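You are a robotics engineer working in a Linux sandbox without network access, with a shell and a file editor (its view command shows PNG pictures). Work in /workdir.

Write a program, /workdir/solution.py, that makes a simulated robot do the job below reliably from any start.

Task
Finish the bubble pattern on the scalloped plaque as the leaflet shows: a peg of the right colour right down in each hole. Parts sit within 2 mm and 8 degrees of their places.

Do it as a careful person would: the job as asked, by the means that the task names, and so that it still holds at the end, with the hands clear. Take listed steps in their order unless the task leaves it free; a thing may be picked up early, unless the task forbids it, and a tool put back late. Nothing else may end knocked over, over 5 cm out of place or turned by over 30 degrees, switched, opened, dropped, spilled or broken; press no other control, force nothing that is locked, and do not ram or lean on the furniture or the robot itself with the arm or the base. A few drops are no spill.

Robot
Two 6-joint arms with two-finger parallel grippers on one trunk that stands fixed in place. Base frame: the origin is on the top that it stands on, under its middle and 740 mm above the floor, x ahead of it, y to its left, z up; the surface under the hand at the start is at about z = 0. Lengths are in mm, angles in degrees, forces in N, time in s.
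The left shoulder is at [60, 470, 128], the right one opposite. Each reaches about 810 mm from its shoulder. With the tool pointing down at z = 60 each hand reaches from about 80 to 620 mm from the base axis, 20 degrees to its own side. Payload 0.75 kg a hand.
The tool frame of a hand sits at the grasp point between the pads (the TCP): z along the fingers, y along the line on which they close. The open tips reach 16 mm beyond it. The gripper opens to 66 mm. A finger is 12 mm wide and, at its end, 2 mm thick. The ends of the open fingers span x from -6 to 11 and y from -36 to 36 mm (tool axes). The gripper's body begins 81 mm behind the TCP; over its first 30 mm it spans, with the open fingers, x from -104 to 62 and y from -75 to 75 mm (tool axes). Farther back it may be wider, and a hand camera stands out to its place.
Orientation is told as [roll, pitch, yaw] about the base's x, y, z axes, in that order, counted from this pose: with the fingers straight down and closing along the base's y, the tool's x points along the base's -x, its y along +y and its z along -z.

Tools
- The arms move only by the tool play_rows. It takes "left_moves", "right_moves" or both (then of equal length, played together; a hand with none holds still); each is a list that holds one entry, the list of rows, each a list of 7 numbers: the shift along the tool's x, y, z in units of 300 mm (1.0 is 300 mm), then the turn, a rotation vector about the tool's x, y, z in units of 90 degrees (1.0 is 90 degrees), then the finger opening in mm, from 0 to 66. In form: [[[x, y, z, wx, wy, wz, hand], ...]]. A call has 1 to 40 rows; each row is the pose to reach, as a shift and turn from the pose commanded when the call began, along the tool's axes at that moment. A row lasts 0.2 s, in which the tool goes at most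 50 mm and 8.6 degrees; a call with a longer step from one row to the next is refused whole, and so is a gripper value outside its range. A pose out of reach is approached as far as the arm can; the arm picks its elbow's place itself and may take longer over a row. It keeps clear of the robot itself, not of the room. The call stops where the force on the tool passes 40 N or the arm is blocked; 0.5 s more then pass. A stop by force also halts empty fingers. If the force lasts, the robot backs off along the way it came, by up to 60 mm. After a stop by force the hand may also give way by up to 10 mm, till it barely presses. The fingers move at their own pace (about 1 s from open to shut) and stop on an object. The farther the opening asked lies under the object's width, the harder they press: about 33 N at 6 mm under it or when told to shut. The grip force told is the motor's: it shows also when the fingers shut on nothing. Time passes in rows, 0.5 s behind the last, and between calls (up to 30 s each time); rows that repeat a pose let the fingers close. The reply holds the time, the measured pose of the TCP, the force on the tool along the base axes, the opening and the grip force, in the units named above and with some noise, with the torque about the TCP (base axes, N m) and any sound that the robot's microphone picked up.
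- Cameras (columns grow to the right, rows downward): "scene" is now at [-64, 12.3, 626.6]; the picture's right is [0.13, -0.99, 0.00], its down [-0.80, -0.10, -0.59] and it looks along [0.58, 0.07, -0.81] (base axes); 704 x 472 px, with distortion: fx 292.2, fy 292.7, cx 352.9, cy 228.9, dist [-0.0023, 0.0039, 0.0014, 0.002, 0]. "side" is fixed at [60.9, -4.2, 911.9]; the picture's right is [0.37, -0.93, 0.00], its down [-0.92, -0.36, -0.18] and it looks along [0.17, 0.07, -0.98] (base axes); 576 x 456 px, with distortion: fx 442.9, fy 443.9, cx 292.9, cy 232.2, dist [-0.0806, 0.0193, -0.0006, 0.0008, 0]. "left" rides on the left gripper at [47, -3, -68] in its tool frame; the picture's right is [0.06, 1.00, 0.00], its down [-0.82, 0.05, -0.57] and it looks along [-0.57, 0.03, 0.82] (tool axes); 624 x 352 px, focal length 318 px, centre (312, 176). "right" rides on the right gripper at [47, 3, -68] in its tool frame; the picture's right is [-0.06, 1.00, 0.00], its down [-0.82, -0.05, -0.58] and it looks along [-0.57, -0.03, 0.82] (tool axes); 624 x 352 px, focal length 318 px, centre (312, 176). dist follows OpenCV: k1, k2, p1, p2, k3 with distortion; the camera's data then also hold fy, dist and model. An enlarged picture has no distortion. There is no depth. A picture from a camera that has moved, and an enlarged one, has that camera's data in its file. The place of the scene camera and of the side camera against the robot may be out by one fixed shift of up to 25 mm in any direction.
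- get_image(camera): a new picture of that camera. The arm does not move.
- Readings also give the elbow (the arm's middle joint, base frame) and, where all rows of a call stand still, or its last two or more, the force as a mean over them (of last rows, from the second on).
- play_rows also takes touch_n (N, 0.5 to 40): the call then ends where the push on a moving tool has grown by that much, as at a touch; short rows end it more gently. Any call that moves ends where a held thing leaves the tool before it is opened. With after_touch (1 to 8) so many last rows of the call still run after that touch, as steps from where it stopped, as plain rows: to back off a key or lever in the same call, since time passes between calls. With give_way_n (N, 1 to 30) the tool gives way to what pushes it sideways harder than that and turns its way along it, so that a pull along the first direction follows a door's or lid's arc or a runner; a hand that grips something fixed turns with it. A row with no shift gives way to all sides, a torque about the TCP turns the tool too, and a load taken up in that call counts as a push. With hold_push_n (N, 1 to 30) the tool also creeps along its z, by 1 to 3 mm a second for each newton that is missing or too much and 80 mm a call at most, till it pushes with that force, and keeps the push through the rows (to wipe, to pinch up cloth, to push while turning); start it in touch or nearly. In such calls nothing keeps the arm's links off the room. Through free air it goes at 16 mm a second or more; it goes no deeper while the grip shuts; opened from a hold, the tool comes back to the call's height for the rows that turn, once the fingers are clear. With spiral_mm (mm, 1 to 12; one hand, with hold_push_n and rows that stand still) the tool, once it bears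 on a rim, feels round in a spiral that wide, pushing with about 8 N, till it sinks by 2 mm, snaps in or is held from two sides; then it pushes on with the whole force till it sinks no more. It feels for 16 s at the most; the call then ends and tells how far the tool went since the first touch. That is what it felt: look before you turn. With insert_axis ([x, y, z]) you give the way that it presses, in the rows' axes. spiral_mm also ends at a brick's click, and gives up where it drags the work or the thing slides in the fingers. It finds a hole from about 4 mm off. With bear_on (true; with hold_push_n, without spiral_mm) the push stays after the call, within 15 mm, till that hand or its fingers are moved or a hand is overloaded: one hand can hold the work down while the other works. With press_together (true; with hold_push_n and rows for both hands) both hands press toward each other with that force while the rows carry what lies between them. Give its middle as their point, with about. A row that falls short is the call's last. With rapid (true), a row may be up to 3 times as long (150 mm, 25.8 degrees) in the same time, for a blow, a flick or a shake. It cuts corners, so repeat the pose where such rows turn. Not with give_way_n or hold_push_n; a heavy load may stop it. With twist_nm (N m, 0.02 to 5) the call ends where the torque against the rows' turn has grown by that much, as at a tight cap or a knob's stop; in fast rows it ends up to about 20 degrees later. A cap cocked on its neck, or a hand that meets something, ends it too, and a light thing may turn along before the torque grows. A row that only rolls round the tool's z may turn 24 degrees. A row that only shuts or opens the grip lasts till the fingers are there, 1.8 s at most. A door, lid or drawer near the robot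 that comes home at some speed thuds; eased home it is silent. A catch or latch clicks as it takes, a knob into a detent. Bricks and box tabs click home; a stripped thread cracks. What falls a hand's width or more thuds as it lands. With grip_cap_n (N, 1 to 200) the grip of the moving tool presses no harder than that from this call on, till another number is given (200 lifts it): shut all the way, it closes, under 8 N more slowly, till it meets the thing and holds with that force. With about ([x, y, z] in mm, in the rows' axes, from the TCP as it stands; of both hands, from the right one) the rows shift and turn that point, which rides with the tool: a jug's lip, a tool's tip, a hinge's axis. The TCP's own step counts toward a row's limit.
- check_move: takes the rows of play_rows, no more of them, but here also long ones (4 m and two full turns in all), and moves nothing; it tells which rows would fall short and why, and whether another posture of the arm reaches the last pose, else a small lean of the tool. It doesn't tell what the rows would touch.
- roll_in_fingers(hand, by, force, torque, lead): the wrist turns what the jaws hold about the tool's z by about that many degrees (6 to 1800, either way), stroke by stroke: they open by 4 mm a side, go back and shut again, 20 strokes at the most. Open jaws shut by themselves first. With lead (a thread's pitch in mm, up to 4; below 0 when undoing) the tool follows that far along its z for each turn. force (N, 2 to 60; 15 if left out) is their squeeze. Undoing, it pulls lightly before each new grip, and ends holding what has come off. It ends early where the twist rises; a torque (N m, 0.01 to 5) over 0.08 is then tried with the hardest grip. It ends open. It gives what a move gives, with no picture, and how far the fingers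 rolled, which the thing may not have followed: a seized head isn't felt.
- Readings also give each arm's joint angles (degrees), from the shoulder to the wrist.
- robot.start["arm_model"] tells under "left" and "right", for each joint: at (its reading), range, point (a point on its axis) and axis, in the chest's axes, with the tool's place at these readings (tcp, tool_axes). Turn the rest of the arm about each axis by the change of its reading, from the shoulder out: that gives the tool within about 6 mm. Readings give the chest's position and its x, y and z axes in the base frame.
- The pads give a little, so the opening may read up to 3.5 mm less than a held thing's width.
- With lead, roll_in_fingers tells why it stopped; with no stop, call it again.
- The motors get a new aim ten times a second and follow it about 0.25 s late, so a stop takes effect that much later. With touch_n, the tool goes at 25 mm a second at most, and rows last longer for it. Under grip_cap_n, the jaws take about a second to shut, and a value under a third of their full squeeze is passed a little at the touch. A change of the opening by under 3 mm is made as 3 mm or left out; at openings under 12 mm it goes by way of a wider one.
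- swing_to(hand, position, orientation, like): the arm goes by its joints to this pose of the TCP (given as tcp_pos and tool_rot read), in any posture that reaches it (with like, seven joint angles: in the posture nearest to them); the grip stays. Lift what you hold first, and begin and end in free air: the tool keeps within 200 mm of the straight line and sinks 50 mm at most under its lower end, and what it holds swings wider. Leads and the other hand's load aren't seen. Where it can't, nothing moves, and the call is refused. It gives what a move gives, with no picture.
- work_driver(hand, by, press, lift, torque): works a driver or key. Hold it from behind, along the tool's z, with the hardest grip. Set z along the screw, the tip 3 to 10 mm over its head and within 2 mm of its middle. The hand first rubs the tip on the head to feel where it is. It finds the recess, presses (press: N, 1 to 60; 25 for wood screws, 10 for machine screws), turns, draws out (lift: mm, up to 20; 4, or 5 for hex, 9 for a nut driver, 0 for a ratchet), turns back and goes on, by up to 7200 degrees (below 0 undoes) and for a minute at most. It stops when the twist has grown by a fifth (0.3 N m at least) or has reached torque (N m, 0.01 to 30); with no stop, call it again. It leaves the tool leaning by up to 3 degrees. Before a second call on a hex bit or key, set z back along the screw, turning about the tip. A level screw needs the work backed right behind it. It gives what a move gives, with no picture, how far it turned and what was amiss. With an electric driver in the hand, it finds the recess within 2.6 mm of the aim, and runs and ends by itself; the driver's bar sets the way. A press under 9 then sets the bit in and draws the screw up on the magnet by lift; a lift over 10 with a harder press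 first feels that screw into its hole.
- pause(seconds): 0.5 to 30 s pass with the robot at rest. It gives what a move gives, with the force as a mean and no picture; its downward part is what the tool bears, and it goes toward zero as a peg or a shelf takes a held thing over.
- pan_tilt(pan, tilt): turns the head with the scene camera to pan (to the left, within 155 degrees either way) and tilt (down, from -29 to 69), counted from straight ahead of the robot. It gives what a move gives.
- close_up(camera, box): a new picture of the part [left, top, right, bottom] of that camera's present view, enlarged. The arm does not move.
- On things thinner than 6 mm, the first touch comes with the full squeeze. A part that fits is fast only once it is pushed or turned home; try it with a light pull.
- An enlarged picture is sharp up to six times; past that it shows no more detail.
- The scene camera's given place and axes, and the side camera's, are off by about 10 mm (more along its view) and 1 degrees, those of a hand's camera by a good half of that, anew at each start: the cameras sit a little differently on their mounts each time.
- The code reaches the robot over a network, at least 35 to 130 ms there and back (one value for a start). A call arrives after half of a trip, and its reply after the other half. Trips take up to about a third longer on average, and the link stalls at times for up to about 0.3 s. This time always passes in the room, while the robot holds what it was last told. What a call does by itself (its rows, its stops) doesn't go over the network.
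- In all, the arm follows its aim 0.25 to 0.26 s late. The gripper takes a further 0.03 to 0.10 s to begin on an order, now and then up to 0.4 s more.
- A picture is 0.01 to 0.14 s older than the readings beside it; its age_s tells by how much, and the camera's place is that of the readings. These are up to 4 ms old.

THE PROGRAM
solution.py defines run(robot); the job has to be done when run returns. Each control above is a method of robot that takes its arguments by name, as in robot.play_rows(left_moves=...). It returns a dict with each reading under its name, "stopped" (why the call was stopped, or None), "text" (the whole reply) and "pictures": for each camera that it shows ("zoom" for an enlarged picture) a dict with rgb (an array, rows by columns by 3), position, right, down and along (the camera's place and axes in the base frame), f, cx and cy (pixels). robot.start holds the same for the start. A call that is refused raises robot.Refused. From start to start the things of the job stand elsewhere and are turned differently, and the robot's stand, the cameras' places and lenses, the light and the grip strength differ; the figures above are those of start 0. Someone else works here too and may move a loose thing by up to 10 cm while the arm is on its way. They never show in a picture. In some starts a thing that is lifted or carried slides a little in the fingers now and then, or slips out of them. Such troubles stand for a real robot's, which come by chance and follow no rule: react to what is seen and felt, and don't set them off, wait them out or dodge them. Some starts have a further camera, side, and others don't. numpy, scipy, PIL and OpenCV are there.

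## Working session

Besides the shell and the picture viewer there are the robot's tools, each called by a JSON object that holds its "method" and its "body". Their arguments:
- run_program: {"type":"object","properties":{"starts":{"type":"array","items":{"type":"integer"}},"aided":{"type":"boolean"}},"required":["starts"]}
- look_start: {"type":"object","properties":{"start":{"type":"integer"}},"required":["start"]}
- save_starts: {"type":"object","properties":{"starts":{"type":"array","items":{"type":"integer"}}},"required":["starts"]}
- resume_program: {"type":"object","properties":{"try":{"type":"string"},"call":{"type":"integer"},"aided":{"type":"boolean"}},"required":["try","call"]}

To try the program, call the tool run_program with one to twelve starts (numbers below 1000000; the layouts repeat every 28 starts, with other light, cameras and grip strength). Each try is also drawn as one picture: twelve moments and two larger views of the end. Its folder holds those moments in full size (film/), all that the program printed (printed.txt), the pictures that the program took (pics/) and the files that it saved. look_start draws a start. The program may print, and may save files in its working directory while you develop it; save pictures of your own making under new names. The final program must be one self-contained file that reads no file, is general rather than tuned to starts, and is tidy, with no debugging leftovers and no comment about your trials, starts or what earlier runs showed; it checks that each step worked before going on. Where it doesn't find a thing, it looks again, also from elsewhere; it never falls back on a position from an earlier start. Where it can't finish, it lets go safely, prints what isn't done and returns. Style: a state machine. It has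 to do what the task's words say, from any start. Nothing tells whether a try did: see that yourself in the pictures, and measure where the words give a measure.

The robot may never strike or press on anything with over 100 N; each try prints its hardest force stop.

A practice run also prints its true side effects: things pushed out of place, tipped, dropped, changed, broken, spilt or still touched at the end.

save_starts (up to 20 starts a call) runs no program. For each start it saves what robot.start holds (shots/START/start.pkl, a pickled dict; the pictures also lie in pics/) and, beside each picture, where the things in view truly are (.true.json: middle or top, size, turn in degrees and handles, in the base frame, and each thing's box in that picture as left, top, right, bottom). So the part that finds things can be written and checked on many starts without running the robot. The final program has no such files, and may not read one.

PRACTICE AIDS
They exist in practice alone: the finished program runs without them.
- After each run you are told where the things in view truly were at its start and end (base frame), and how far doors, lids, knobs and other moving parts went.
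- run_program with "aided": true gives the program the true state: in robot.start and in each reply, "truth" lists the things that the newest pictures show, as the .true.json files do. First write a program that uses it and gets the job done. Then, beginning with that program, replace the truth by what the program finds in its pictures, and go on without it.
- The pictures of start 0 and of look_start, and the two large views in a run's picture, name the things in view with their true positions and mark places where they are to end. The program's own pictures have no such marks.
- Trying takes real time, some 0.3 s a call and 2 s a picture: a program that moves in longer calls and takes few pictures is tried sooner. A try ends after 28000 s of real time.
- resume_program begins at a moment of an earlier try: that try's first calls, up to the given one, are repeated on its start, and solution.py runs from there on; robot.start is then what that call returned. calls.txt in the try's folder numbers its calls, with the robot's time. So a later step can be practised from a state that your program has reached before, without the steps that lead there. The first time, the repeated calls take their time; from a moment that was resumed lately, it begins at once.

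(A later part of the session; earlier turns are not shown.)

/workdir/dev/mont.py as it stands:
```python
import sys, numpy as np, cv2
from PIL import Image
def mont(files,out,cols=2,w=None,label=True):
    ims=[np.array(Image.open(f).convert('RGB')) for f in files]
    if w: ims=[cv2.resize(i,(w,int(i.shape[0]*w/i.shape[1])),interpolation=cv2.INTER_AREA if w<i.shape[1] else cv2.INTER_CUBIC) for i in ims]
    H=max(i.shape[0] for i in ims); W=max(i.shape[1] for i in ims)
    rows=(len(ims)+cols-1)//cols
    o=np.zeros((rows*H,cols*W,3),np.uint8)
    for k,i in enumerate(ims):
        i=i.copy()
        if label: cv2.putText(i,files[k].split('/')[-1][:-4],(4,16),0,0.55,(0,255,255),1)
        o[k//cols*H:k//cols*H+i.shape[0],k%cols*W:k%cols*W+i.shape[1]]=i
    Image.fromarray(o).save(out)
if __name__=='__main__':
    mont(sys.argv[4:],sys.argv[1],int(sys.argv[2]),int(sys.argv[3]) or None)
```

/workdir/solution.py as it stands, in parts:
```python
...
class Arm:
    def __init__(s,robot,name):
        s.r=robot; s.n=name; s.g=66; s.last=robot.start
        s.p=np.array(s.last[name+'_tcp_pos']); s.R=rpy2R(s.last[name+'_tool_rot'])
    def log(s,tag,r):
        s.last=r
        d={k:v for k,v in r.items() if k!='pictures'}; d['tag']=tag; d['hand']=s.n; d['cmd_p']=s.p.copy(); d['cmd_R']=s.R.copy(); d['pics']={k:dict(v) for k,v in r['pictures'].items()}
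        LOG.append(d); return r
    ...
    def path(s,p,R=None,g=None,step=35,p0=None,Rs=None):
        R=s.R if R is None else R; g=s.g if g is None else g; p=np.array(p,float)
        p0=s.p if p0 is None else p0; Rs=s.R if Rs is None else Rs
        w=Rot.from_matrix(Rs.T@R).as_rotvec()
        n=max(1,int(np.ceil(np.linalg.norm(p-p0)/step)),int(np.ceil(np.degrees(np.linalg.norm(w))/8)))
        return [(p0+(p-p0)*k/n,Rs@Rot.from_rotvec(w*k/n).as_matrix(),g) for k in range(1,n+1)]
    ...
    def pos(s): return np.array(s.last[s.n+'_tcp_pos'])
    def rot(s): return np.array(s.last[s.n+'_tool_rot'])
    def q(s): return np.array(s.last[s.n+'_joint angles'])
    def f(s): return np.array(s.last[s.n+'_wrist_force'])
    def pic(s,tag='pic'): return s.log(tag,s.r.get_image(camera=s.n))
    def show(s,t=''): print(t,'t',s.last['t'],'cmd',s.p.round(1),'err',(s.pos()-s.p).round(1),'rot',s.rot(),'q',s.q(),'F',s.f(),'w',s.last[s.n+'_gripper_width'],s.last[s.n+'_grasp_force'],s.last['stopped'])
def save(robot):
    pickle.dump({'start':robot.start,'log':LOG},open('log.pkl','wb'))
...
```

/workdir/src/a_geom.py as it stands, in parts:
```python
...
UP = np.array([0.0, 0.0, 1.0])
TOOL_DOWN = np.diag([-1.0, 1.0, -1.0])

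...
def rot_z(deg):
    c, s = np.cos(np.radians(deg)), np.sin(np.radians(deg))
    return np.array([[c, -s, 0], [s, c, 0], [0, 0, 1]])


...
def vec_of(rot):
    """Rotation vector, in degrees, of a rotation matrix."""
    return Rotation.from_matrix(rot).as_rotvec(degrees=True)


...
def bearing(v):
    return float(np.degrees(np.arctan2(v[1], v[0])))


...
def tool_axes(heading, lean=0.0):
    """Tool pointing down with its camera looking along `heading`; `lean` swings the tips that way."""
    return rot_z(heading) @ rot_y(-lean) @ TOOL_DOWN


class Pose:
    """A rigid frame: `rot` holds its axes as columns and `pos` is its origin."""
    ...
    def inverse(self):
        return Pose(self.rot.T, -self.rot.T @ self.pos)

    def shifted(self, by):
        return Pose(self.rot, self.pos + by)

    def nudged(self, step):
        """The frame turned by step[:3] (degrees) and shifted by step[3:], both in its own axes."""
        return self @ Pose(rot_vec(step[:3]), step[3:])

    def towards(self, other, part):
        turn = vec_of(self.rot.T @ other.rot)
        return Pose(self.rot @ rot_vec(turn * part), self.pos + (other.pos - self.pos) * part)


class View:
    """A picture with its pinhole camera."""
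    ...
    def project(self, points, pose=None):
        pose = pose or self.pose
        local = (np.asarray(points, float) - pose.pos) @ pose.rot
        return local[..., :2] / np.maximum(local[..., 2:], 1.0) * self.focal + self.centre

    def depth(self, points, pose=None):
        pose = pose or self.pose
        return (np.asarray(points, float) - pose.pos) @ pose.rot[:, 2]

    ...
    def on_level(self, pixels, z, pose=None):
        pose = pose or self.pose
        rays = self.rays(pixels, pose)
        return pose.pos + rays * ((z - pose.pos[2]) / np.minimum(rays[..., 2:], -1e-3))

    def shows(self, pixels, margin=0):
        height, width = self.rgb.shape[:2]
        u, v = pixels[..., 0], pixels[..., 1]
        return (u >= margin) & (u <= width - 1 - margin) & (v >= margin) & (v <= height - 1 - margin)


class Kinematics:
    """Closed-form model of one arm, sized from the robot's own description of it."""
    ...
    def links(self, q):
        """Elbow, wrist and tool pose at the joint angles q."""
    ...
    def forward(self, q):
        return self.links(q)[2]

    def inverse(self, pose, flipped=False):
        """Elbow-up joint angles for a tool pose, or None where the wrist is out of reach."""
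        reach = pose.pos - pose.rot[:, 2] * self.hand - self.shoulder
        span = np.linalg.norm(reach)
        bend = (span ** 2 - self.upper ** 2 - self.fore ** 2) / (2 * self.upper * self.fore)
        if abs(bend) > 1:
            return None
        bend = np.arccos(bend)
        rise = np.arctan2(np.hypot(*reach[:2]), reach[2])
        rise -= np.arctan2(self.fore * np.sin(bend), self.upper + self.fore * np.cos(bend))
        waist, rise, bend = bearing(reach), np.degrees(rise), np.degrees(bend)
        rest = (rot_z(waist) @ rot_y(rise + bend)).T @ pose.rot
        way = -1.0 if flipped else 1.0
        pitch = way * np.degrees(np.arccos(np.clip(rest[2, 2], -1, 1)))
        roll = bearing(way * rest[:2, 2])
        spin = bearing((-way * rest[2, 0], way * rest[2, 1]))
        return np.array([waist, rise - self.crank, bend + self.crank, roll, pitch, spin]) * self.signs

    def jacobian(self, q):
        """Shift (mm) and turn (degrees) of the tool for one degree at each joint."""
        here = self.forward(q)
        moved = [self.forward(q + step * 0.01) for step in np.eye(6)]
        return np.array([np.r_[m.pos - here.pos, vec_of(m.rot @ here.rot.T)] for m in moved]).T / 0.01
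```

```bash
cd /workdir; cat > src/b_arm.py <<'EOF'


# ---------------------------------------------------------------- arms

class Trouble(Exception):
    """A step did not go as planned."""


class Arm:
    """One arm, steered in true poses: it allows for its joints' zero errors, sag and friction."""

    FRICTION = np.array([0.35, 0.77, 0.43, 0.10, 0.10, 0.33])
    STILL = np.array([0.03, 0.03, 0.04, 0.10, 0.10, 0.30])
    LOW = np.array([-175.0, -95.0, 18.0, -170.0, -100.0, -170.0])
    HIGH = np.array([175.0, 95.0, 155.0, 170.0, 123.0, 170.0])

    def __init__(self, robot, side):
        self.robot, self.side = robot, side
        self.kin = Kinematics(robot.start, side)
        self.zero_error, self.mount_error = np.zeros(6), np.zeros(6)
        self.bias, self.friction, self.heading = np.zeros(6), self.FRICTION.copy(), np.zeros(6)
        self.opening = 66.0
        self.read(robot.start)
        self.aim, self.aim_known = self.kin.forward(self.joints), False

    def read(self, reply):
        """Takes the joint angles from a reply, sharpened by its finer reading of the tool."""
        q = np.delete(np.array(reply[self.side + "_joint angles"], float), 2)
        rot = Rotation.from_euler("xyz", reply[self.side + "_tool_rot"], degrees=True).as_matrix() @ TOOL_DOWN
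        model = self.kin.forward(q)
        gap = np.r_[reply[self.side + "_tcp_pos"] - model.pos, vec_of(rot @ model.rot.T)]
        weight = np.repeat([10.0, 16.0], 3)
        system = np.vstack([self.kin.jacobian(q) * weight[:, None], np.eye(6) * 25.0])
        self.joints = q + np.linalg.lstsq(system, np.r_[gap * weight, np.zeros(6)], rcond=None)[0]
        self.width = reply[self.side + "_gripper_width"]

    @property
    def tool(self):
        return self.kin.forward(self.joints + self.zero_error)

    def solve(self, pose):
        """Joint readings at which the tool truly has this pose, or None."""
        q = self.kin.inverse(pose)
        if q is None:
            return None
        q = q - self.zero_error
        inside = (q > np.maximum(self.LOW, self.kin.limits[:, 0] + 3)) & (q < np.minimum(self.HIGH, self.kin.limits[:, 1] - 3))
        return q if inside.all() else None

    def sag(self, q):
        elbow, wrist, tool = self.kin.links(q)
        middles = np.array([self.kin.shoulder + elbow, elbow + wrist, wrist + tool.pos]) / 2
        lever = np.linalg.norm((middles - self.kin.shoulder)[:, :2], axis=1).sum()
        return self.bias + np.array([0, 0.00213 * lever - 0.78, 0.45, 0, 0, 0])

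    def lead(self, q, heading):
        """The command that brings the joints to rest at q when they arrive going the given ways."""
        return self.kin.forward(q - self.sag(q) + self.friction * heading)

    def learn(self, heading, moved):
        """Refines sag and friction from where the joints that moved have come to rest."""
        commanded = self.kin.inverse(self.aim)
        if commanded is None or not self.aim_known:
            return
        miss = (self.joints - commanded - self.sag(self.joints) + self.friction * heading) * moved
        reversal = heading * self.heading < 0
        self.friction = np.clip(self.friction - 0.12 * miss * heading * reversal, 0.5 * self.FRICTION, 1.6 * self.FRICTION)
        self.bias = np.clip(self.bias + miss * np.array([0.9, 0.9, 0.8, 0.6, 0.6, 0.6]), -3, 3)

    def play(self, commands, **options):
        """Sends commanded poses as rows; tells whether all of them were carried out."""
        for first in range(0, len(commands), 40):
            part = [self.aim.inverse() @ pose for pose in commands[first:first + 40]]
            rows = [[*(step.pos / 300), *(vec_of(step.rot) / 90), self.opening] for step in part]
            reply = self.robot.play_rows(**{self.side + "_moves": [np.array(rows, float).tolist()]}, **options)
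            self.read(reply)
            self.aim = self.aim @ part[-1]
            if reply["stopped"] or "out of reach" in reply["text"]:
                self.aim, self.aim_known = self.lead(self.joints, 0), False
                return False
        return True

    def follow(self, goals, pace=30.0, free=True):
        """Moves along straight lines through the goals, `pace` mm to a row."""
        commands, heading, here, last = [self.aim], self.heading.copy(), self.tool, self.joints
        for goal in goals:
            turn = np.linalg.norm(vec_of(here.rot.T @ goal.rot))
            count = int(max(np.linalg.norm(goal.pos - here.pos) / pace, turn / 6.0)) + 1
            for index in range(1, count + 1):
                q = self.solve(here.towards(goal, index / count))
                if q is None:
                    raise Trouble(f"the {self.side} arm cannot reach {goal.pos.round()}")
                going = np.abs(q - last) > self.STILL
                heading, last = np.where(going, np.sign(q - last), heading), np.where(going, q, last)
                commands += in_rows(commands[-1], self.lead(last, heading))
            here = goal
        before = self.joints
        if not self.play(commands[1:]):
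            raise Trouble(f"the {self.side} arm was stopped on its way")
        if free:
            self.learn(heading, np.abs(self.joints - before) > self.STILL)
        self.heading = heading

    def settle(self, goal, tolerance=0.5, tries=5):
        """Corrects until the fingertips are at the goal; returns the distance that is left."""
        for attempt in range(tries + 1):
            gap = np.linalg.norm(goal @ TIPS - self.tool @ TIPS)
            if gap < tolerance or attempt == tries:
                return gap
            self.follow([goal])

    def swing(self, goal):
        """Goes to a pose in free air by the joints, which also makes the commanded pose known."""
        q = self.solve(goal)
        if q is None:
            raise Trouble(f"the {self.side} arm cannot reach {goal.pos.round()}")
        heading = np.sign(q - self.joints)
        aim = self.lead(q, heading)
        angles = Rotation.from_matrix(aim.rot @ TOOL_DOWN).as_euler("xyz", degrees=True)
        reply = self.robot.swing_to(hand=self.side, position=aim.pos.tolist(), orientation=angles.tolist(),
                                    like=np.insert(q, 2, 0.0).tolist())
        self.read(reply)
        self.aim, self.aim_known, self.heading = aim, not reply["stopped"], heading
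        if reply["stopped"]:
            self.aim = self.lead(self.joints, 0)
            raise Trouble(f"the {self.side} arm was stopped on its way")

    def grip(self, opening, rows=2, **options):
        self.opening = float(opening)
        self.play([self.aim] * rows, **options)

    def camera_pose(self, view, zero_error, mount_error):
        slip = self.kin.forward(view.joints + zero_error) @ self.kin.forward(view.joints).inverse()
        return (slip @ view.told).nudged(mount_error)

    def look(self, box=None):
        if box is None:
            view = View(self.robot.get_image(camera=self.side)["pictures"][self.side])
        else:
            view = View(self.robot.close_up(camera=self.side, box=box)["pictures"]["zoom"])
        view.joints = self.joints
        view.pose = self.camera_pose(view, self.zero_error, self.mount_error)
        return view


def in_rows(start, end):
    """Poses from start to end in steps that one row may take."""
    turn = np.linalg.norm(vec_of(start.rot.T @ end.rot))
    count = int(max(np.linalg.norm(end.pos - start.pos) / 48.0, turn / 8.4)) + 1
    return [start.towards(end, index / count) for index in range(1, count + 1)]
EOF
sed -i 's/^TOOL_DOWN = np.diag(\[-1.0, 1.0, -1.0\])/TOOL_DOWN = np.diag([-1.0, 1.0, -1.0])\nTIPS = np.array([0.0, 0.0, 16.0])/' src/a_geom.py
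cat > src/c_plaque.py <<'EOF'


# ---------------------------------------------------------------- the plaque

BOARD = 18.0
PLAQUE_RADIUS = 107.0
PATTERN = {
    "blue": [(62.06, -41.66), (47.45, -5.96), (68.88, 26.04)],
    "red": [(26.15, -55.62), (11.87, -19.77), (16.74, 18.45), (39.58, 49.54)],
    "green": [(-17.79, -49.15), (-23.98, 3.23), (-5.69, 52.71)],
    "pink": [(-59.35, -42.06), (-62.0, 5.09), (-49.97, 50.74)],
}
HOLES = [(colour, np.array([x, y, 0.0])) for colour, places in PATTERN.items() for x, y in places]
HOLE, TEAL, PURPLE, YELLOW = range(4)


def plaque_marks():
    """Holes, printed dots and rim beads in the plaque's own frame: places, kinds and radii."""
    rim = np.arange(22) * 360 / 22
    groups = [
        (HOLE, 5.1, [place[:2] for _, place in HOLES]),
        (TEAL, 2.6, [(-6.52, -25.49), (9.82, -65.49), (35.63, 70.21), (13.36, 49.99), (-3.67, 17.6)]),
        (PURPLE, 2.9, [(-43.57, -17.52), (-31.19, -66.38), (-13.21, 74.34), (-26.35, 55.43), (-39.41, 23.56)]),
        (YELLOW, 5.2, [97 * rot_z(angle + 9.4)[:2, 0] for angle in rim]),
        (TEAL, 2.6, [97 * rot_z(angle + 17.58)[:2, 0] for angle in rim]),
    ]
    table = np.array([(x, y, 0.0, kind, radius) for kind, radius, places in groups for x, y in places])
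    return table[:, :3], table[:, 3].astype(int), table[:, 4]


MARKS, MARK_KINDS, MARK_RADII = plaque_marks()
INNER = np.linalg.norm(MARKS, axis=1) < 90


def find_spots(view, size):
    """Round spots on a light ground, narrower than `size` pixels: centres, kinds and long radii."""
    smooth = cv2.GaussianBlur(view.rgb.astype(np.float32), (0, 0), 0.7) + 4
    ground = cv2.morphologyEx(cv2.GaussianBlur(smooth, (0, 0), 1.2), cv2.MORPH_CLOSE, np.ones((size, size), np.uint8))
    ratio = smooth / ground
    mask = ndimage.binary_fill_holes(ratio.min(2) < 0.64).astype(np.uint8)
    count, labels, boxes, centres = cv2.connectedComponentsWithStats(mask, connectivity=4)
    spots = []
    for index in range(1, count):
        x, y, width, height, area = boxes[index]
        corners = np.array([[x, y], [x + width - 1, y + height - 1]])
        if area < 10 or max(width, height) > 1.2 * size or not view.shows(corners, 2).all():
            continue
        rows, columns = np.nonzero(labels[y:y + height, x:x + width] == index)
        short, long = 2 * np.sqrt(np.linalg.eigvalsh(np.cov(columns, rows) + np.eye(2) / 12))
        if area < 0.96 * np.pi * short * long or long > 3 * short:
            continue
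        red, green, blue = tint = np.median(ratio[y + rows, x + columns], 0)
        if tint.max() < 0.45 and np.ptp(tint) < 0.17:
            kind = HOLE
        elif red > 0.6 and blue < 0.6 * red and green > 0.5 * red:
            kind = YELLOW
        elif red < 0.7 * green:
            kind = TEAL
        elif green < 0.8 * blue:
            kind = PURPLE
        else:
            continue
        spots.append((*centres[index], kind, long))
    spots = np.array(spots).reshape(-1, 4)
    return spots[:, :2], spots[:, 2].astype(int), spots[:, 3]


def flat_fit(source, target):
    """The level frame that best carries the source points onto the target points."""
    a, b = source - source.mean(0), target - target.mean(0)
    rot = rot_z(bearing(((a * b)[:, :2].sum(), (a[:, 0] * b[:, 1] - a[:, 1] * b[:, 0]).sum())))
    return Pose(rot, target.mean(0) - rot @ source.mean(0))


class Sighting:
    """The plaque's marks as one picture shows them."""

    def __init__(self, view, size=61):
        self.view = view
        pixels, kinds, radii = find_spots(view, size)
        points = view.on_level(pixels, BOARD)
        radii = radii * view.depth(points) / view.focal[0]
        expected = np.where((kinds == HOLE) | (kinds == YELLOW), 5.1, 2.8)
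        sized = (radii > 0.6 * expected) & (radii < 1.6 * expected)
        self.pixels, self.kinds, self.points = pixels[sized], kinds[sized], points[sized]
        self.spots = self.marks = np.zeros(0, int)

    def pair(self, points, within):
        """Pairs the spots, given in the plaque's frame, with marks of their kind."""
        gaps = np.linalg.norm(points[:, None, :2] - MARKS[:, :2], axis=2) + 1e3 * (self.kinds[:, None] != MARK_KINDS)
        self.spots = np.nonzero(gaps.min(1) < within)[0]
        self.marks = gaps.argmin(1)[self.spots]
        return len(self.spots)

    def refine(self, plaque, steps=(4.0, 2.5, 1.5)):
        """The plaque's frame near a guess, if the camera's pose is right; None where too few marks agree."""
        for within in steps:
            if self.pair(plaque.inverse() @ self.points, within) < 5:
                return None
            plaque = flat_fit(MARKS[self.marks], self.points[self.spots])
        return plaque

    def guesses(self):
        """Frames of the plaque that put two inner marks on two spots, the best supported first."""
        inner, found = np.nonzero(INNER)[0], []
        spans = MARKS[inner, None] - MARKS[inner]
        usable = np.nonzero(self.kinds != YELLOW)[0]
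        usable = usable[np.argsort((self.kinds[usable] == TEAL), kind="stable")][:14]
        for a, b in itertools.combinations(usable, 2):
            length = np.linalg.norm(self.points[a] - self.points[b])
            fits = np.abs(np.linalg.norm(spans, axis=2) - length) < 1.5 + 0.06 * length
            fits &= (MARK_KINDS[inner, None] == self.kinds[a]) & (MARK_KINDS[inner] == self.kinds[b])
            for i, j in np.argwhere(fits) if length > 30 else []:
                plaque = flat_fit(MARKS[inner[[i, j]]], self.points[[a, b]])
                found.append((self.pair(plaque.inverse() @ self.points, 5.0) + INNER[self.marks].sum(), plaque))
        return [plaque for _, plaque in sorted(found, key=lambda item: -item[0])[:6]]

    def resect(self, plaque):
        """The camera's pose in the plaque's frame, by the marks alone; None where too few agree."""
        camera = plaque.inverse() @ self.view.pose
        for within in (6.0, 5.0, 3.0, 1.5, 1.0):
            if self.pair(self.view.on_level(self.pixels, 0.0, camera), within) < 7:
                return None
            marks, pixels = MARKS[self.marks], self.pixels[self.spots]
            fit = least_squares(lambda step: np.r_[(self.view.project(marks, camera.nudged(step)) - pixels).ravel(), step / 50],
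                                np.zeros(6), loss="soft_l1")
            camera = camera.nudged(fit.x)
        return camera

    def search(self):
        """The camera's pose in the plaque's frame without a guess, or None."""
        best, most = None, 0
        for plaque in self.guesses():
            camera = self.resect(plaque)
            if camera is not None and INNER[self.marks].sum() >= 5 and len(self.marks) > most:
                best, most = camera, len(self.marks)
                if INNER[self.marks].sum() >= 12:
                    break
        if most < 12:
            return None
        self.pair(self.view.on_level(self.pixels, 0.0, best), 1.0)
        return best


def calibrate(shots, plaque):
    """Fits the arms' zero errors and camera mounts, and the plaque's frame, to (arm, sighting) pairs."""
    arms = list(dict.fromkeys(arm for arm, _ in shots))
    spread = np.tile([1.0, 0.5, 0.5, 3.5, 1.2, 1.2, 0.4, 0.4, 0.4, 4.0, 4.0, 4.0], len(arms))

    def frame(x):
        return plaque.nudged([0, 0, x[0], x[1], x[2], 0])

    def misses(x):
        errors, out = dict(zip(arms, x[3:].reshape(-1, 2, 6))), [x[3:] / spread]
        for arm, seen in shots:
            pixels = seen.view.project(frame(x) @ MARKS[seen.marks], arm.camera_pose(seen.view, *errors[arm]))
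            out.append((pixels - seen.pixels[seen.spots]).ravel() * 3 / np.sqrt(len(seen.marks)))
        return np.concatenate(out)

    fit = least_squares(misses, np.zeros(3 + len(spread)))
    fit = least_squares(misses, fit.x, loss="soft_l1", f_scale=1.5)
    for arm, errors in zip(arms, fit.x[3:].reshape(-1, 2, 6)):
        arm.zero_error, arm.mount_error = errors
    return frame(fit.x), float(np.sqrt(np.mean(fit.fun[len(spread):] ** 2)))
EOF
cat > dev/hook.py <<'EOF'


# ---------------------------------------------------------------- development hooks
import pickle as _pickle, traceback as _tb, time as _time
np.set_printoptions(precision=2, suppress=True, linewidth=200)
LOG = []
NOTES = []


class Spy:
    def __init__(self, robot):
        self._r = robot
        self.start, self.Refused = robot.start, robot.Refused
        self.last = robot.start

    def __getattr__(self, name):
        f = getattr(self._r, name)

        def call(**kw):
            r = f(**kw)
            d = {k: v for k, v in r.items() if k != "pictures"}
            d["pictures"] = {k: dict(v) for k, v in r.get("pictures", {}).items()}
            d["call"], d["args"] = name, kw
            LOG.append(d)
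            if "t" in r:
                self.last = r
            return r
        return call


def note(tag, **kw):
    NOTES.append(dict(tag=tag, at=len(LOG), **kw))


def dump(robot):
    _pickle.dump({"start": robot.start, "log": LOG, "notes": NOTES}, open("log.pkl", "wb"))


def pp(p):
    return None if p is None else (p.rot.copy(), p.pos.copy())
EOF
cat > dev/exp_common.py <<'EOF'

def park_pose(arm):
    s = np.sign(arm.kin.shoulder[1])
    return Pose(tool_axes(0), (320, 440 * s, 240))


def scene_zoom(robot, box):
    return View(robot.close_up(camera="scene", box=box)["pictures"]["zoom"])


def setup(robot):
    arms = [Arm(robot, s) for s in ("left", "right")]
    for a in arms:
        a.swing(park_pose(a))
    robot.pan_tilt(pan=0, tilt=62)
    seen = Sighting(scene_zoom(robot, [212, 120, 492, 308]), 31)
    cam = seen.search()
    p = seen.view.pose @ cam.inverse()
    plaque = flat_fit(MARKS[seen.marks], seen.points[seen.spots])
    print("plaque from scene", plaque.pos, bearing(plaque.rot[:, 0]), len(seen.marks))
    shots = []
    for a in arms:
        rad = bearing(plaque.pos - a.kin.shoulder)
        first = True
        for dh, lean, back, z in [(0, 0, 70, 130), (-50, 0, 60, 110), (-45, -18, 10, 120), (0, -22, 10, 130), (0, 18, 110, 100), (45, 12, 90, 100), (50, -10, 30, 100), (0, 0, 40, 80)]:
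            h = rad + dh
            goal = Pose(tool_axes(h, lean), plaque.pos * [1, 1, 0] - rot_z(h)[:, 0] * back + UP * z)
            if a.solve(goal) is None:
                print("skip", a.side, dh, lean); continue
            a.follow([goal])
            seen = Sighting(a.look())
            cam = seen.search()
            if cam is not None:
                shots.append((a, seen))
            else:
                print("no plaque", a.side, dh, lean)
        a.follow([a.tool.shifted(UP * 50), park_pose(a)])
    plaque, rms = calibrate(shots, plaque)
    print("plaque", plaque.pos, bearing(plaque.rot[:, 0]), "rms", rms)
    for a in arms:
        print(a.side, a.zero_error, a.mount_error, a.bias, a.friction)
    note("calib", plaque=pp(plaque), err={a.side: (a.zero_error, a.mount_error) for a in arms})
    return arms, plaque


def run(robot):
    robot = Spy(robot)
    try:
        experiment(robot)
    except Exception:
        print(_tb.format_exc())
    dump(robot)
EOF
cat > dev/e1.py <<'EOF'

def experiment(robot):
    (L, R), plaque = setup(robot)
    v = robot.get_image(camera="scene")
    T = v["truth"]
    print([ (t['name'], t['centre'], t['yaw']) for t in T if 'scall' in t['name']])
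    # side looks at loose pegs
    for t in T:
        if 'peg' in t['name'] and t['foot_top_z'][0] < 3 and t['centre'][0] < 300:
            c = np.array(t['centre'], float)
            a = L if c[1] > 0 else R
            h = bearing(c - a.kin.shoulder)
            if np.linalg.norm((c - a.kin.shoulder)[:2]) < 250: continue
            rot = tool_axes(h, 30)
            goal = Pose(rot, c * [1, 1, 0] - rot_z(h)[:, 0] * 70 + UP * 50)
            if a.solve(goal) is None: print('skip', t); continue
            a.follow([goal.shifted(UP * 60), goal])
            v = a.look()
            u = v.project(c)
            v = a.look([float(u[0] - 52), float(u[1] - 40), float(u[0] + 52), float(u[1] + 40)])
            note("peg", truth=t, pose=pp(v.pose))
            a.follow([goal.shifted(UP * 80), park_pose(a)])
    # the left hand looks at the right hand's fingers
    R.grip(30)
    for hr in (90, 0):
        R.follow([Pose(tool_axes(hr), (260, -60, 110))])
        L.follow([Pose(tool_axes(-90, 55), (260, 110, 135))])
        v = L.look(); note("fingers", pose=pp(v.pose), tool=pp(R.tool), w=R.width)
        u = v.project(R.tool.pos)
        v = L.look([float(u[0] - 78), float(u[1] - 60), float(u[0] + 78), float(u[1] + 28)]); note("fingers", pose=pp(v.pose), tool=pp(R.tool), w=R.width)
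EOF
cat > dev/mk.sh <<'EOF'
#!/bin/bash
# usage: mk.sh experiment.py
cd /workdir; cat src/[a-f]_*.py dev/hook.py dev/exp_common.py "$1" > solution.py; python3 -c "import ast;ast.parse(open('solution.py').read())"
EOF
chmod +x dev/mk.sh; dev/mk.sh dev/e1.py
python3 - <<'EOF'
import sys; sys.path.insert(0,'/workdir')
import pickle, time, numpy as np
import solution as S
D=pickle.load(open('/workdir/runs/006_start4/log.pkl','rb'))
class Rb: start=D['start']
arms={s:S.Arm(Rb,s) for s in('left','right')}
shots=[];t0=time.time()
for d in D['log']:
    h=d['hand']
    if 't' in d: arms[h].read(d)
    if h in d['pics']:
        v=S.View(d['pics'][h]); v.joints=arms[h].joints
        s=S.Sighting(v); c=s.search()
        if c is not None: shots.append((arms[h],s))
        print(h,len(s.pixels),None if c is None else len(s.marks),end='; ')
print(time.time()-t0)
pl=S.flat_fit(S.MARKS[shots[0][1].marks],shots[0][1].points[shots[0][1].spots])
for sub in (shots,shots[::4],shots[1::4]):
  t0=time.time();p,r=S.calibrate(sub,pl); print(p.pos,S.bearing(p.rot[:,0]),r,time.time()-t0)
  for a in arms.values(): print(a.zero_error,a.mount_error)
EOF
```

```text
left 17 17; left 35 34; left 31 23; left 22 22; left 25 21; left 22 22; left 24 24; left 23 23; left 18 17; left 30 30; left 19 19; left 20 19; left 28 28; left 25 17; left 26 21; left 22 18; left 24 20; left 22 20; left 25 25; left 26 21; left 29 21; left 20 20; left 27 21; left 19 16; left 23 22; left 22 22; left 28 28; left 24 21; left 30 30; left 33 23; left 29 24; left 23 23; right 28 25; right 29 24; right 21 21; right 16 15; right 24 24; right 33 33; right 27 21; right 28 28; right 35 35; right 13 None; right 23 23; right 31 27; right 26 26; right 29 28; right 27 25; right 28 28; right 18 18; right 24 23; right 29 27; right 29 26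; right 23 17; right 24 24; right 27 18; right 19 19; right 23 21; right 31 30; right 22 21; right 28 28; right 22 19; right 27 23; right 27 20; right 23 16; 15.233742713928223
[217.92  15.72  18.  ] 1.639941946525434 0.843939664735172 4.3357648849487305
[ 1.75 -0.06 -0.02 -4.84  0.29 -0.04] [-0.07 -0.16 -0.12 -0.84  3.93 -0.85]
[ 1.59 -0.15  0.24 -4.04 -0.09  0.48] [ 0.18 -0.07  0.08 -4.75  3.38  3.41]
[221.95  16.66  18.  ] 2.2020213079687245 1.0540219200334124 1.2391259670257568
[ 1.22  0.19  0.2  -4.89 -0.18  0.09] [-0.11  0.06  0.05 -1.78  5.45 -3.55]
[ 1.12  0.68 -0.91 -4.02  0.67 -0.44] [-0.14  0.47  0.22 -6.94  2.45  2.8 ]
[217.73  15.69  18.  ] 1.763622125408614 0.361372856862579 1.2614235877990723
[ 1.77 -0.31  0.33 -4.82 -0.01  0.16] [ 0.09 -0.05 -0.04 -1.35  4.25 -0.42]
[ 1.61 -0.37  0.66 -4.03 -0.52  0.42] [ 0.4  -0.12  0.04 -4.69  4.13  3.62]
```

```bash
cd /workdir; cat > dev/b1.py <<'EOF'
import sys; sys.path.insert(0,'/workdir')
import pickle, time, numpy as np
import solution as S
D=pickle.load(open('/workdir/runs/006_start4/log.pkl','rb'))
class Rb: start=D['start']
arms={s:S.Arm(Rb,s) for s in('left','right')}
shots=[];t0=time.time()
for d in D['log']:
    h=d['hand']
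    if 't' in d: arms[h].read(d)
    if h in d['pics']:
        v=S.View(d['pics'][h]); v.joints=arms[h].joints
        s=S.Sighting(v); c=s.search()
        if c is not None: shots.append((arms[h],s))
pl=S.flat_fit(S.MARKS[shots[0][1].marks],shots[0][1].points[shots[0][1].spots])
p,r=S.calibrate(shots,pl)
for a,s in shots:
    e=s.view.project(p@S.MARKS[s.marks],a.camera_pose(s.view,a.zero_error,a.mount_error))-s.pixels[s.spots]
    print(a.side,len(s.marks),S.INNER[s.marks].sum(),np.sqrt((e**2).mean()).round(2),s.view.joints.round(0))
EOF
python3 dev/b1.py | awk '$4>0.9'
```

```text
left 22 12 0.92 [ 64.  49.  42.  10. 113.  28.]
left 30 18 0.91 [ 62.  52.  28.  20. 123.  16.]
left 17 10 0.92 [ 71.  16. 103.  -8.  53.  87.]
left 21 12 1.2 [ 76.  60.  26.  -6. 118.  45.]
right 25 15 1.46 [ 75.  43.  37.   0. 101.  75.]
right 24 14 1.22 [78. 41. 50.  0. 91. 78.]
right 15 6 1.66 [72. 51. 43.  0. 87. 72.]
right 35 18 1.11 [ 65.  22.  89.   0.  70. -54.]
right 23 11 1.63 [ 71.  44.  50.   0.  87. -31.]
right 28 16 8.48 [ 76.  59.  19.   4. 119.  49.]
right 28 10 1.7 [ 67.  40.  60.  19.  95. -25.]
right 24 9 1.01 [ 73.  30.  69.  12.  83. 108.]
right 19 11 2.73 [ 70.  63.  15.  18. 118.  28.]
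right 23 10 0.92 [ 85.  15. 101. -24.  67.  42.]
```

{"method": "run_program", "body": {"starts": [20], "aided": true}}

```text
start 20: the program ran to its end; ended at 77 s after 50 calls; force stops 0; side effects: none; picture: runs/010_start20/film.png
truly, at the start (base frame, mm): scalloped plaque middle [270.0, -42.0, 9.0], turned -87.0 degrees; blue bubble peg middle [300.0, 252.0, 20.0], turned -116.0 degrees; blue bubble peg middle [156.0, -389.0, 12.0], turned -117.0 degrees; blue bubble peg middle [359.0, 172.0, 20.0], turned -116.0 degrees; red bubble peg middle [340.0, 232.0, 19.0], turned -116.0 degrees; red bubble peg middle [411.0, -72.0, 11.0], turned -37.0 degrees; red bubble peg middle [398.0, 152.0, 19.0], turned -116.0 degrees; red bubble peg middle [273.0, -294.0, 19.0], turned -88.0 degrees; green bubble peg middle [214.0, 119.0, 12.0], turned 106.0 degrees; green bubble peg middle [228.0, -249.0, 20.0], turned -88.0 degrees; green bubble peg middle [360.0, -245.0, 20.0], turned -88.0 degrees; pink bubble peg middle [419.0, 194.0, 21.0], turned -116.0 degrees; pink bubble peg middle [173.0, -187.0, 13.0], turned -106.0 degrees; pink bubble peg middle [379.0, 213.0, 21.0], turned -116.0 degrees; yellow bubble peg middle [317.0, -292.0, 20.0], turned -88.0 degrees; drop holder middle [295.0, -270.0, 9.0], turned -88.0 degrees
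truly, at the end (base frame, mm): scalloped plaque middle [270.0, -42.0, 9.0], turned -87.0 degrees; blue bubble peg middle [300.0, 252.0, 20.0], turned -116.0 degrees; blue bubble peg middle [156.0, -389.0, 12.0], turned -117.0 degrees; blue bubble peg middle [359.0, 172.0, 20.0], turned -116.0 degrees; red bubble peg middle [340.0, 232.0, 19.0], turned -116.0 degrees; red bubble peg middle [411.0, -72.0, 11.0], turned -37.0 degrees; red bubble peg middle [398.0, 152.0, 19.0], turned -116.0 degrees; red bubble peg middle [273.0, -294.0, 19.0], turned -88.0 degrees; green bubble peg middle [214.0, 119.0, 12.0], turned 106.0 degrees; green bubble peg middle [228.0, -249.0, 20.0], turned -88.0 degrees; green bubble peg middle [360.0, -245.0, 20.0], turned -88.0 degrees; pink bubble peg middle [419.0, 194.0, 21.0], turned -116.0 degrees; pink bubble peg middle [173.0, -187.0, 13.0], turned -106.0 degrees; pink bubble peg middle [379.0, 213.0, 21.0], turned -116.0 degrees; yellow bubble peg middle [280.0, 210.0, 20.0], turned -116.0 degrees; drop holder middle [349.0, 202.0, 9.0], turned -116.0 degrees
plaque from scene [257.61 -26.98  18.  ] 1.9309594531082697 35
skip left 0 -22
plaque [266.29 -43.79  18.  ] 1.235874240439816 rms 0.2080077476613836
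left [ 1.15  0.31 -0.48 -1.93 -0.42  2.6 ] [ 0.34  0.21 -0.08  2.4  -5.9   9.01] [ 0.14  0.89 -0.01 -0.05  0.09 -0.04] [0.24 0.72 0.54 0.12 0.16 0.26]
right [ 0.61 -0.25  0.03 -3.06  2.16 -0.01] [ 0.44  0.2   0.17 -0.29 -3.15  5.09] [ 0.38  0.89  0.23  0.15 -0.15  0.14] [0.38 0.73 0.68 0.16 0.16 0.37]
[('scalloped plaque', [270.0, -42.0, 9.0], -87.0)]
skip {'name': 'pink bubble peg', 'centre': [173.0, -187.0, 13.0], 'size': [24.0, 24.0, 25.0], 'yaw': -106.0, 'tilt': 0, 'foot_top_z': [0.0, 25.0]}
```

```bash
cd /workdir; ls runs/010_start20/pics/*.png | tail -12; python3 dev/mont.py dev/m.png 2 0 $(ls runs/010_start20/pics/*.png | tail -6)
```

```text
runs/010_start20/pics/032_right.png
runs/010_start20/pics/035_right.png
runs/010_start20/pics/037_right.png
runs/010_start20/pics/039_right.png
runs/010_start20/pics/042_right.png
runs/010_start20/pics/044_scene.png
runs/010_start20/pics/046_left.png
runs/010_start20/pics/047_zoom.png
runs/010_start20/pics/054_left.png
runs/010_start20/pics/055_zoom.png
runs/010_start20/pics/059_left.png
runs/010_start20/pics/060_zoom.png
```

View /workdir/dev/m.png

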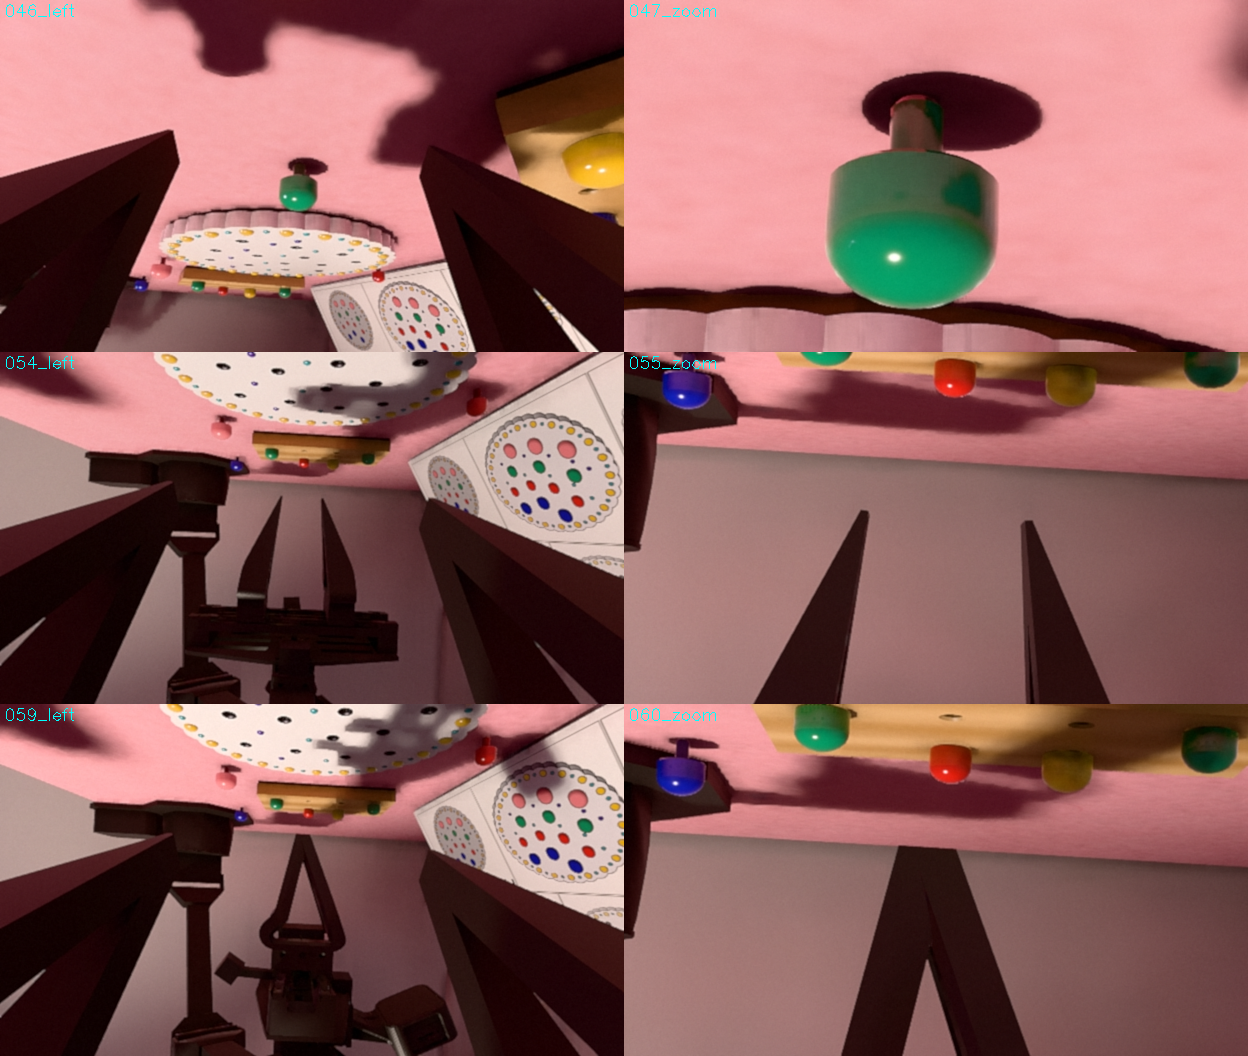

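```bash
cd /workdir; cat > dev/b2.py <<'EOF'
import sys; sys.path.insert(0,'/workdir')
import pickle, numpy as np, cv2
import solution as S
from PIL import Image
D=pickle.load(open('runs/010_start20/log.pkl','rb'))
outs=[]
def ortho(v,origin,ex,ey,xr,yr,s):
    xs=np.arange(xr[0],xr[1],1/s); ys=np.arange(yr[0],yr[1],1/s)
    P=origin+xs[None,:,None]*ex+ys[:,None,None]*ey
    u=v.project(P).astype(np.float32)
    im=cv2.remap(v.rgb,u[...,0],u[...,1],cv2.INTER_LINEAR)
    im=(255*(im/255.)**0.6).astype(np.uint8)
    g=10 if s<8 else 5
    for x in range(int(np.ceil(xr[0]/g))*g,xr[1],g):
        c=int((x-xr[0])*s); im[::3,c]=(255,255,0) if x else (0,255,255); 
        if x%(2*g)==0: cv2.putText(im,str(x),(c,10),0,0.35,(0,0,255),1)
    for y in range(int(np.ceil(yr[0]/g))*g,yr[1],g):
        c=int((y-yr[0])*s); im[c,::3]=(255,255,0) if y else (0,255,255); 
        if y%(2*g)==0: cv2.putText(im,str(y),(0,c),0,0.35,(0,0,255),1)
    return im
k=0
for n in D['notes']:
    if n['tag']!='fingers': continue
    d=D['log'][n['at']-1]; v=S.View(list(d['pictures'].values())[0]); v.pose=S.Pose(*n['pose']); T=S.Pose(*n['tool'])
    print(n['w'])
    if k<2: o=T.pos; ex=T.rot[:,1]
    else: o=T.pos+T.rot[:,1]*15; ex=T.rot[:,0]
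    if k%2==0: outs.append(ortho(v,o,ex,T.rot[:,2],(-150,150),(-160,30),2.))
    else: outs.append(ortho(v,o,ex,T.rot[:,2],(-36,36),(-25,20),8.3))
    k+=1
for i,o in enumerate(outs): Image.fromarray(o).save(f'/tmp/o{i}.png')
EOF
python3 dev/b2.py; python3 dev/mont.py dev/m.png 2 0 /tmp/o[0-3].png
```

```text
30.1
30.1
30.1
30.1
```

View /workdir/dev/m.png

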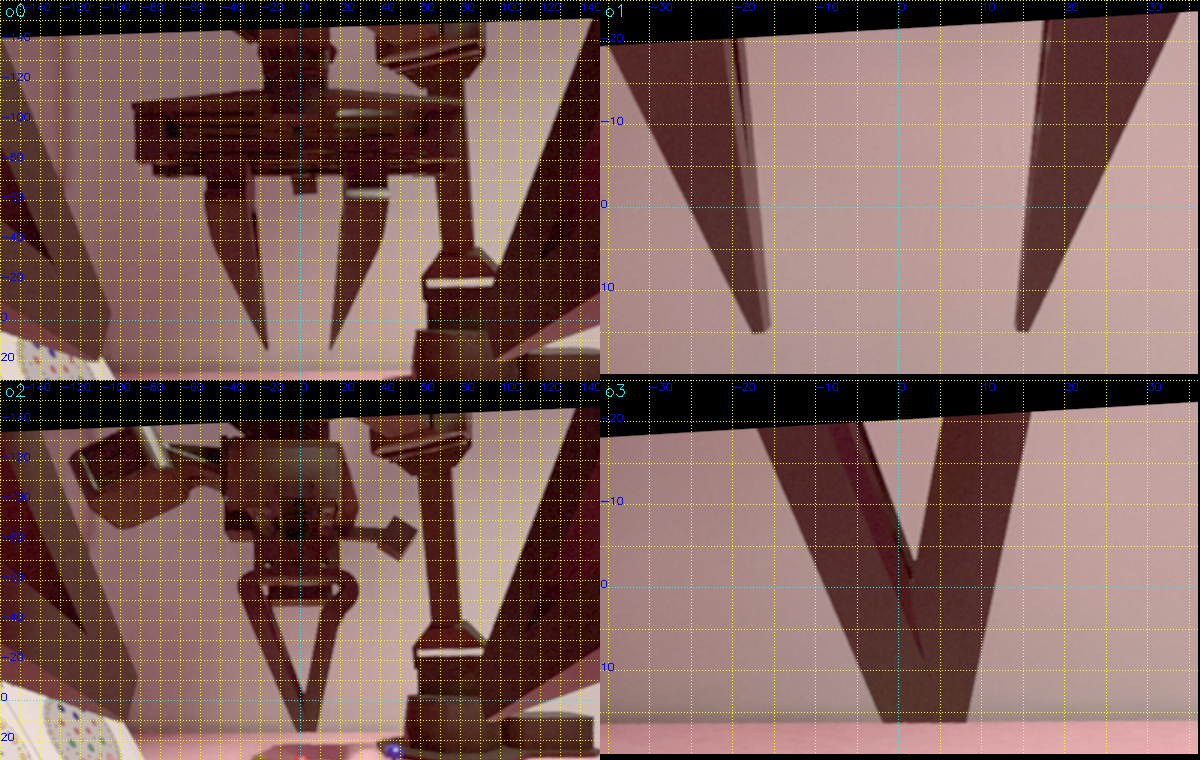

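```bash
cd /workdir; cat > dev/e2.py <<'EOF'

def experiment(robot):
    (L, R), plaque = setup(robot)
    T = {}
    for box in [(110, 150, 310, 284), (252, 150, 452, 284), (394, 150, 594, 284), (90, 266, 310, 413), (242, 266, 462, 413), (394, 266, 614, 413)]:
        r = robot.close_up(camera="scene", box=list(box)); note("tile")
        for t in r["truth"]: T[t['name'], tuple(t['centre'])] = t
    r = robot.get_image(camera="scene"); note("scene")
    for t in r["truth"]: T[t['name'], tuple(t['centre'])] = t
    T = list(T.values()); note("truth", T=T)
    rng = np.random.default_rng(int(abs(plaque.pos[0]) * 100))
    pegs = [t for t in T if 'peg' in t['name']]
    loose = [t for t in pegs if t['foot_top_z'][0] != 8 or t['tilt'] > 0]
    held = [t for t in pegs if t not in loose]; rng.shuffle(held)
    todo = loose + held[:4]
    for a in (L, R):
        for t in todo:
            c = np.array(t['centre'], float)
            if (c[1] > 0) != (a is L): continue
            if np.hypot(*c[:2]) < 130: continue
            h = bearing(c - a.kin.shoulder); f = c * [1, 1, 0]; ahead = rot_z(h)[:, 0]
            dist = np.linalg.norm((c - a.kin.shoulder)[:2])
            if dist < 190: continue
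            g1 = Pose(tool_axes(h), f - ahead * 50 + UP * 95); g2 = Pose(tool_axes(h), f + UP * (t['foot_top_z'][1] + 16 + 20))
            if a.solve(g1) is None or a.solve(g2) is None: continue
            try:
                a.follow([a.tool.shifted(UP * max(0, 110 - a.tool.pos[2])), g1]); v = a.look(); note("view1", truth=t, pose=pp(v.pose), tool=pp(a.tool), side=a.side, miss=a.tool @ TIPS - g1 @ TIPS)
                a.follow([g2.shifted(UP * 20), g2]); m = [a.tool @ TIPS - g2 @ TIPS]
                for k in range(3):
                    a.follow([g2]); m.append(a.tool @ TIPS - g2 @ TIPS)
                v = a.look(); note("view2", truth=t, pose=pp(v.pose), tool=pp(a.tool), side=a.side, miss=np.array(m) @ rot_z(h))
                if t in loose and t['tilt'] == 0 and dist > 290:
                    g3 = Pose(tool_axes(h, 30), f - ahead * 50 + UP * 62)
                    if a.solve(g3) is not None:
                        a.follow([g2.shifted(UP * 30), g3.shifted(UP * 30), g3])
                        u = a.look().project(c)
                        v = a.look([float(u[0] - 62), float(u[1] - 35), float(u[0] + 62), float(u[1] + 35)]); note("view3", truth=t, pose=pp(v.pose))
            except Trouble as e:
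                print(e); a.swing(a.tool.shifted(UP * 40))
        a.follow([a.tool.shifted(UP * 60), park_pose(a)])
EOF
dev/mk.sh dev/e2.py
```

```text
(no output)
```

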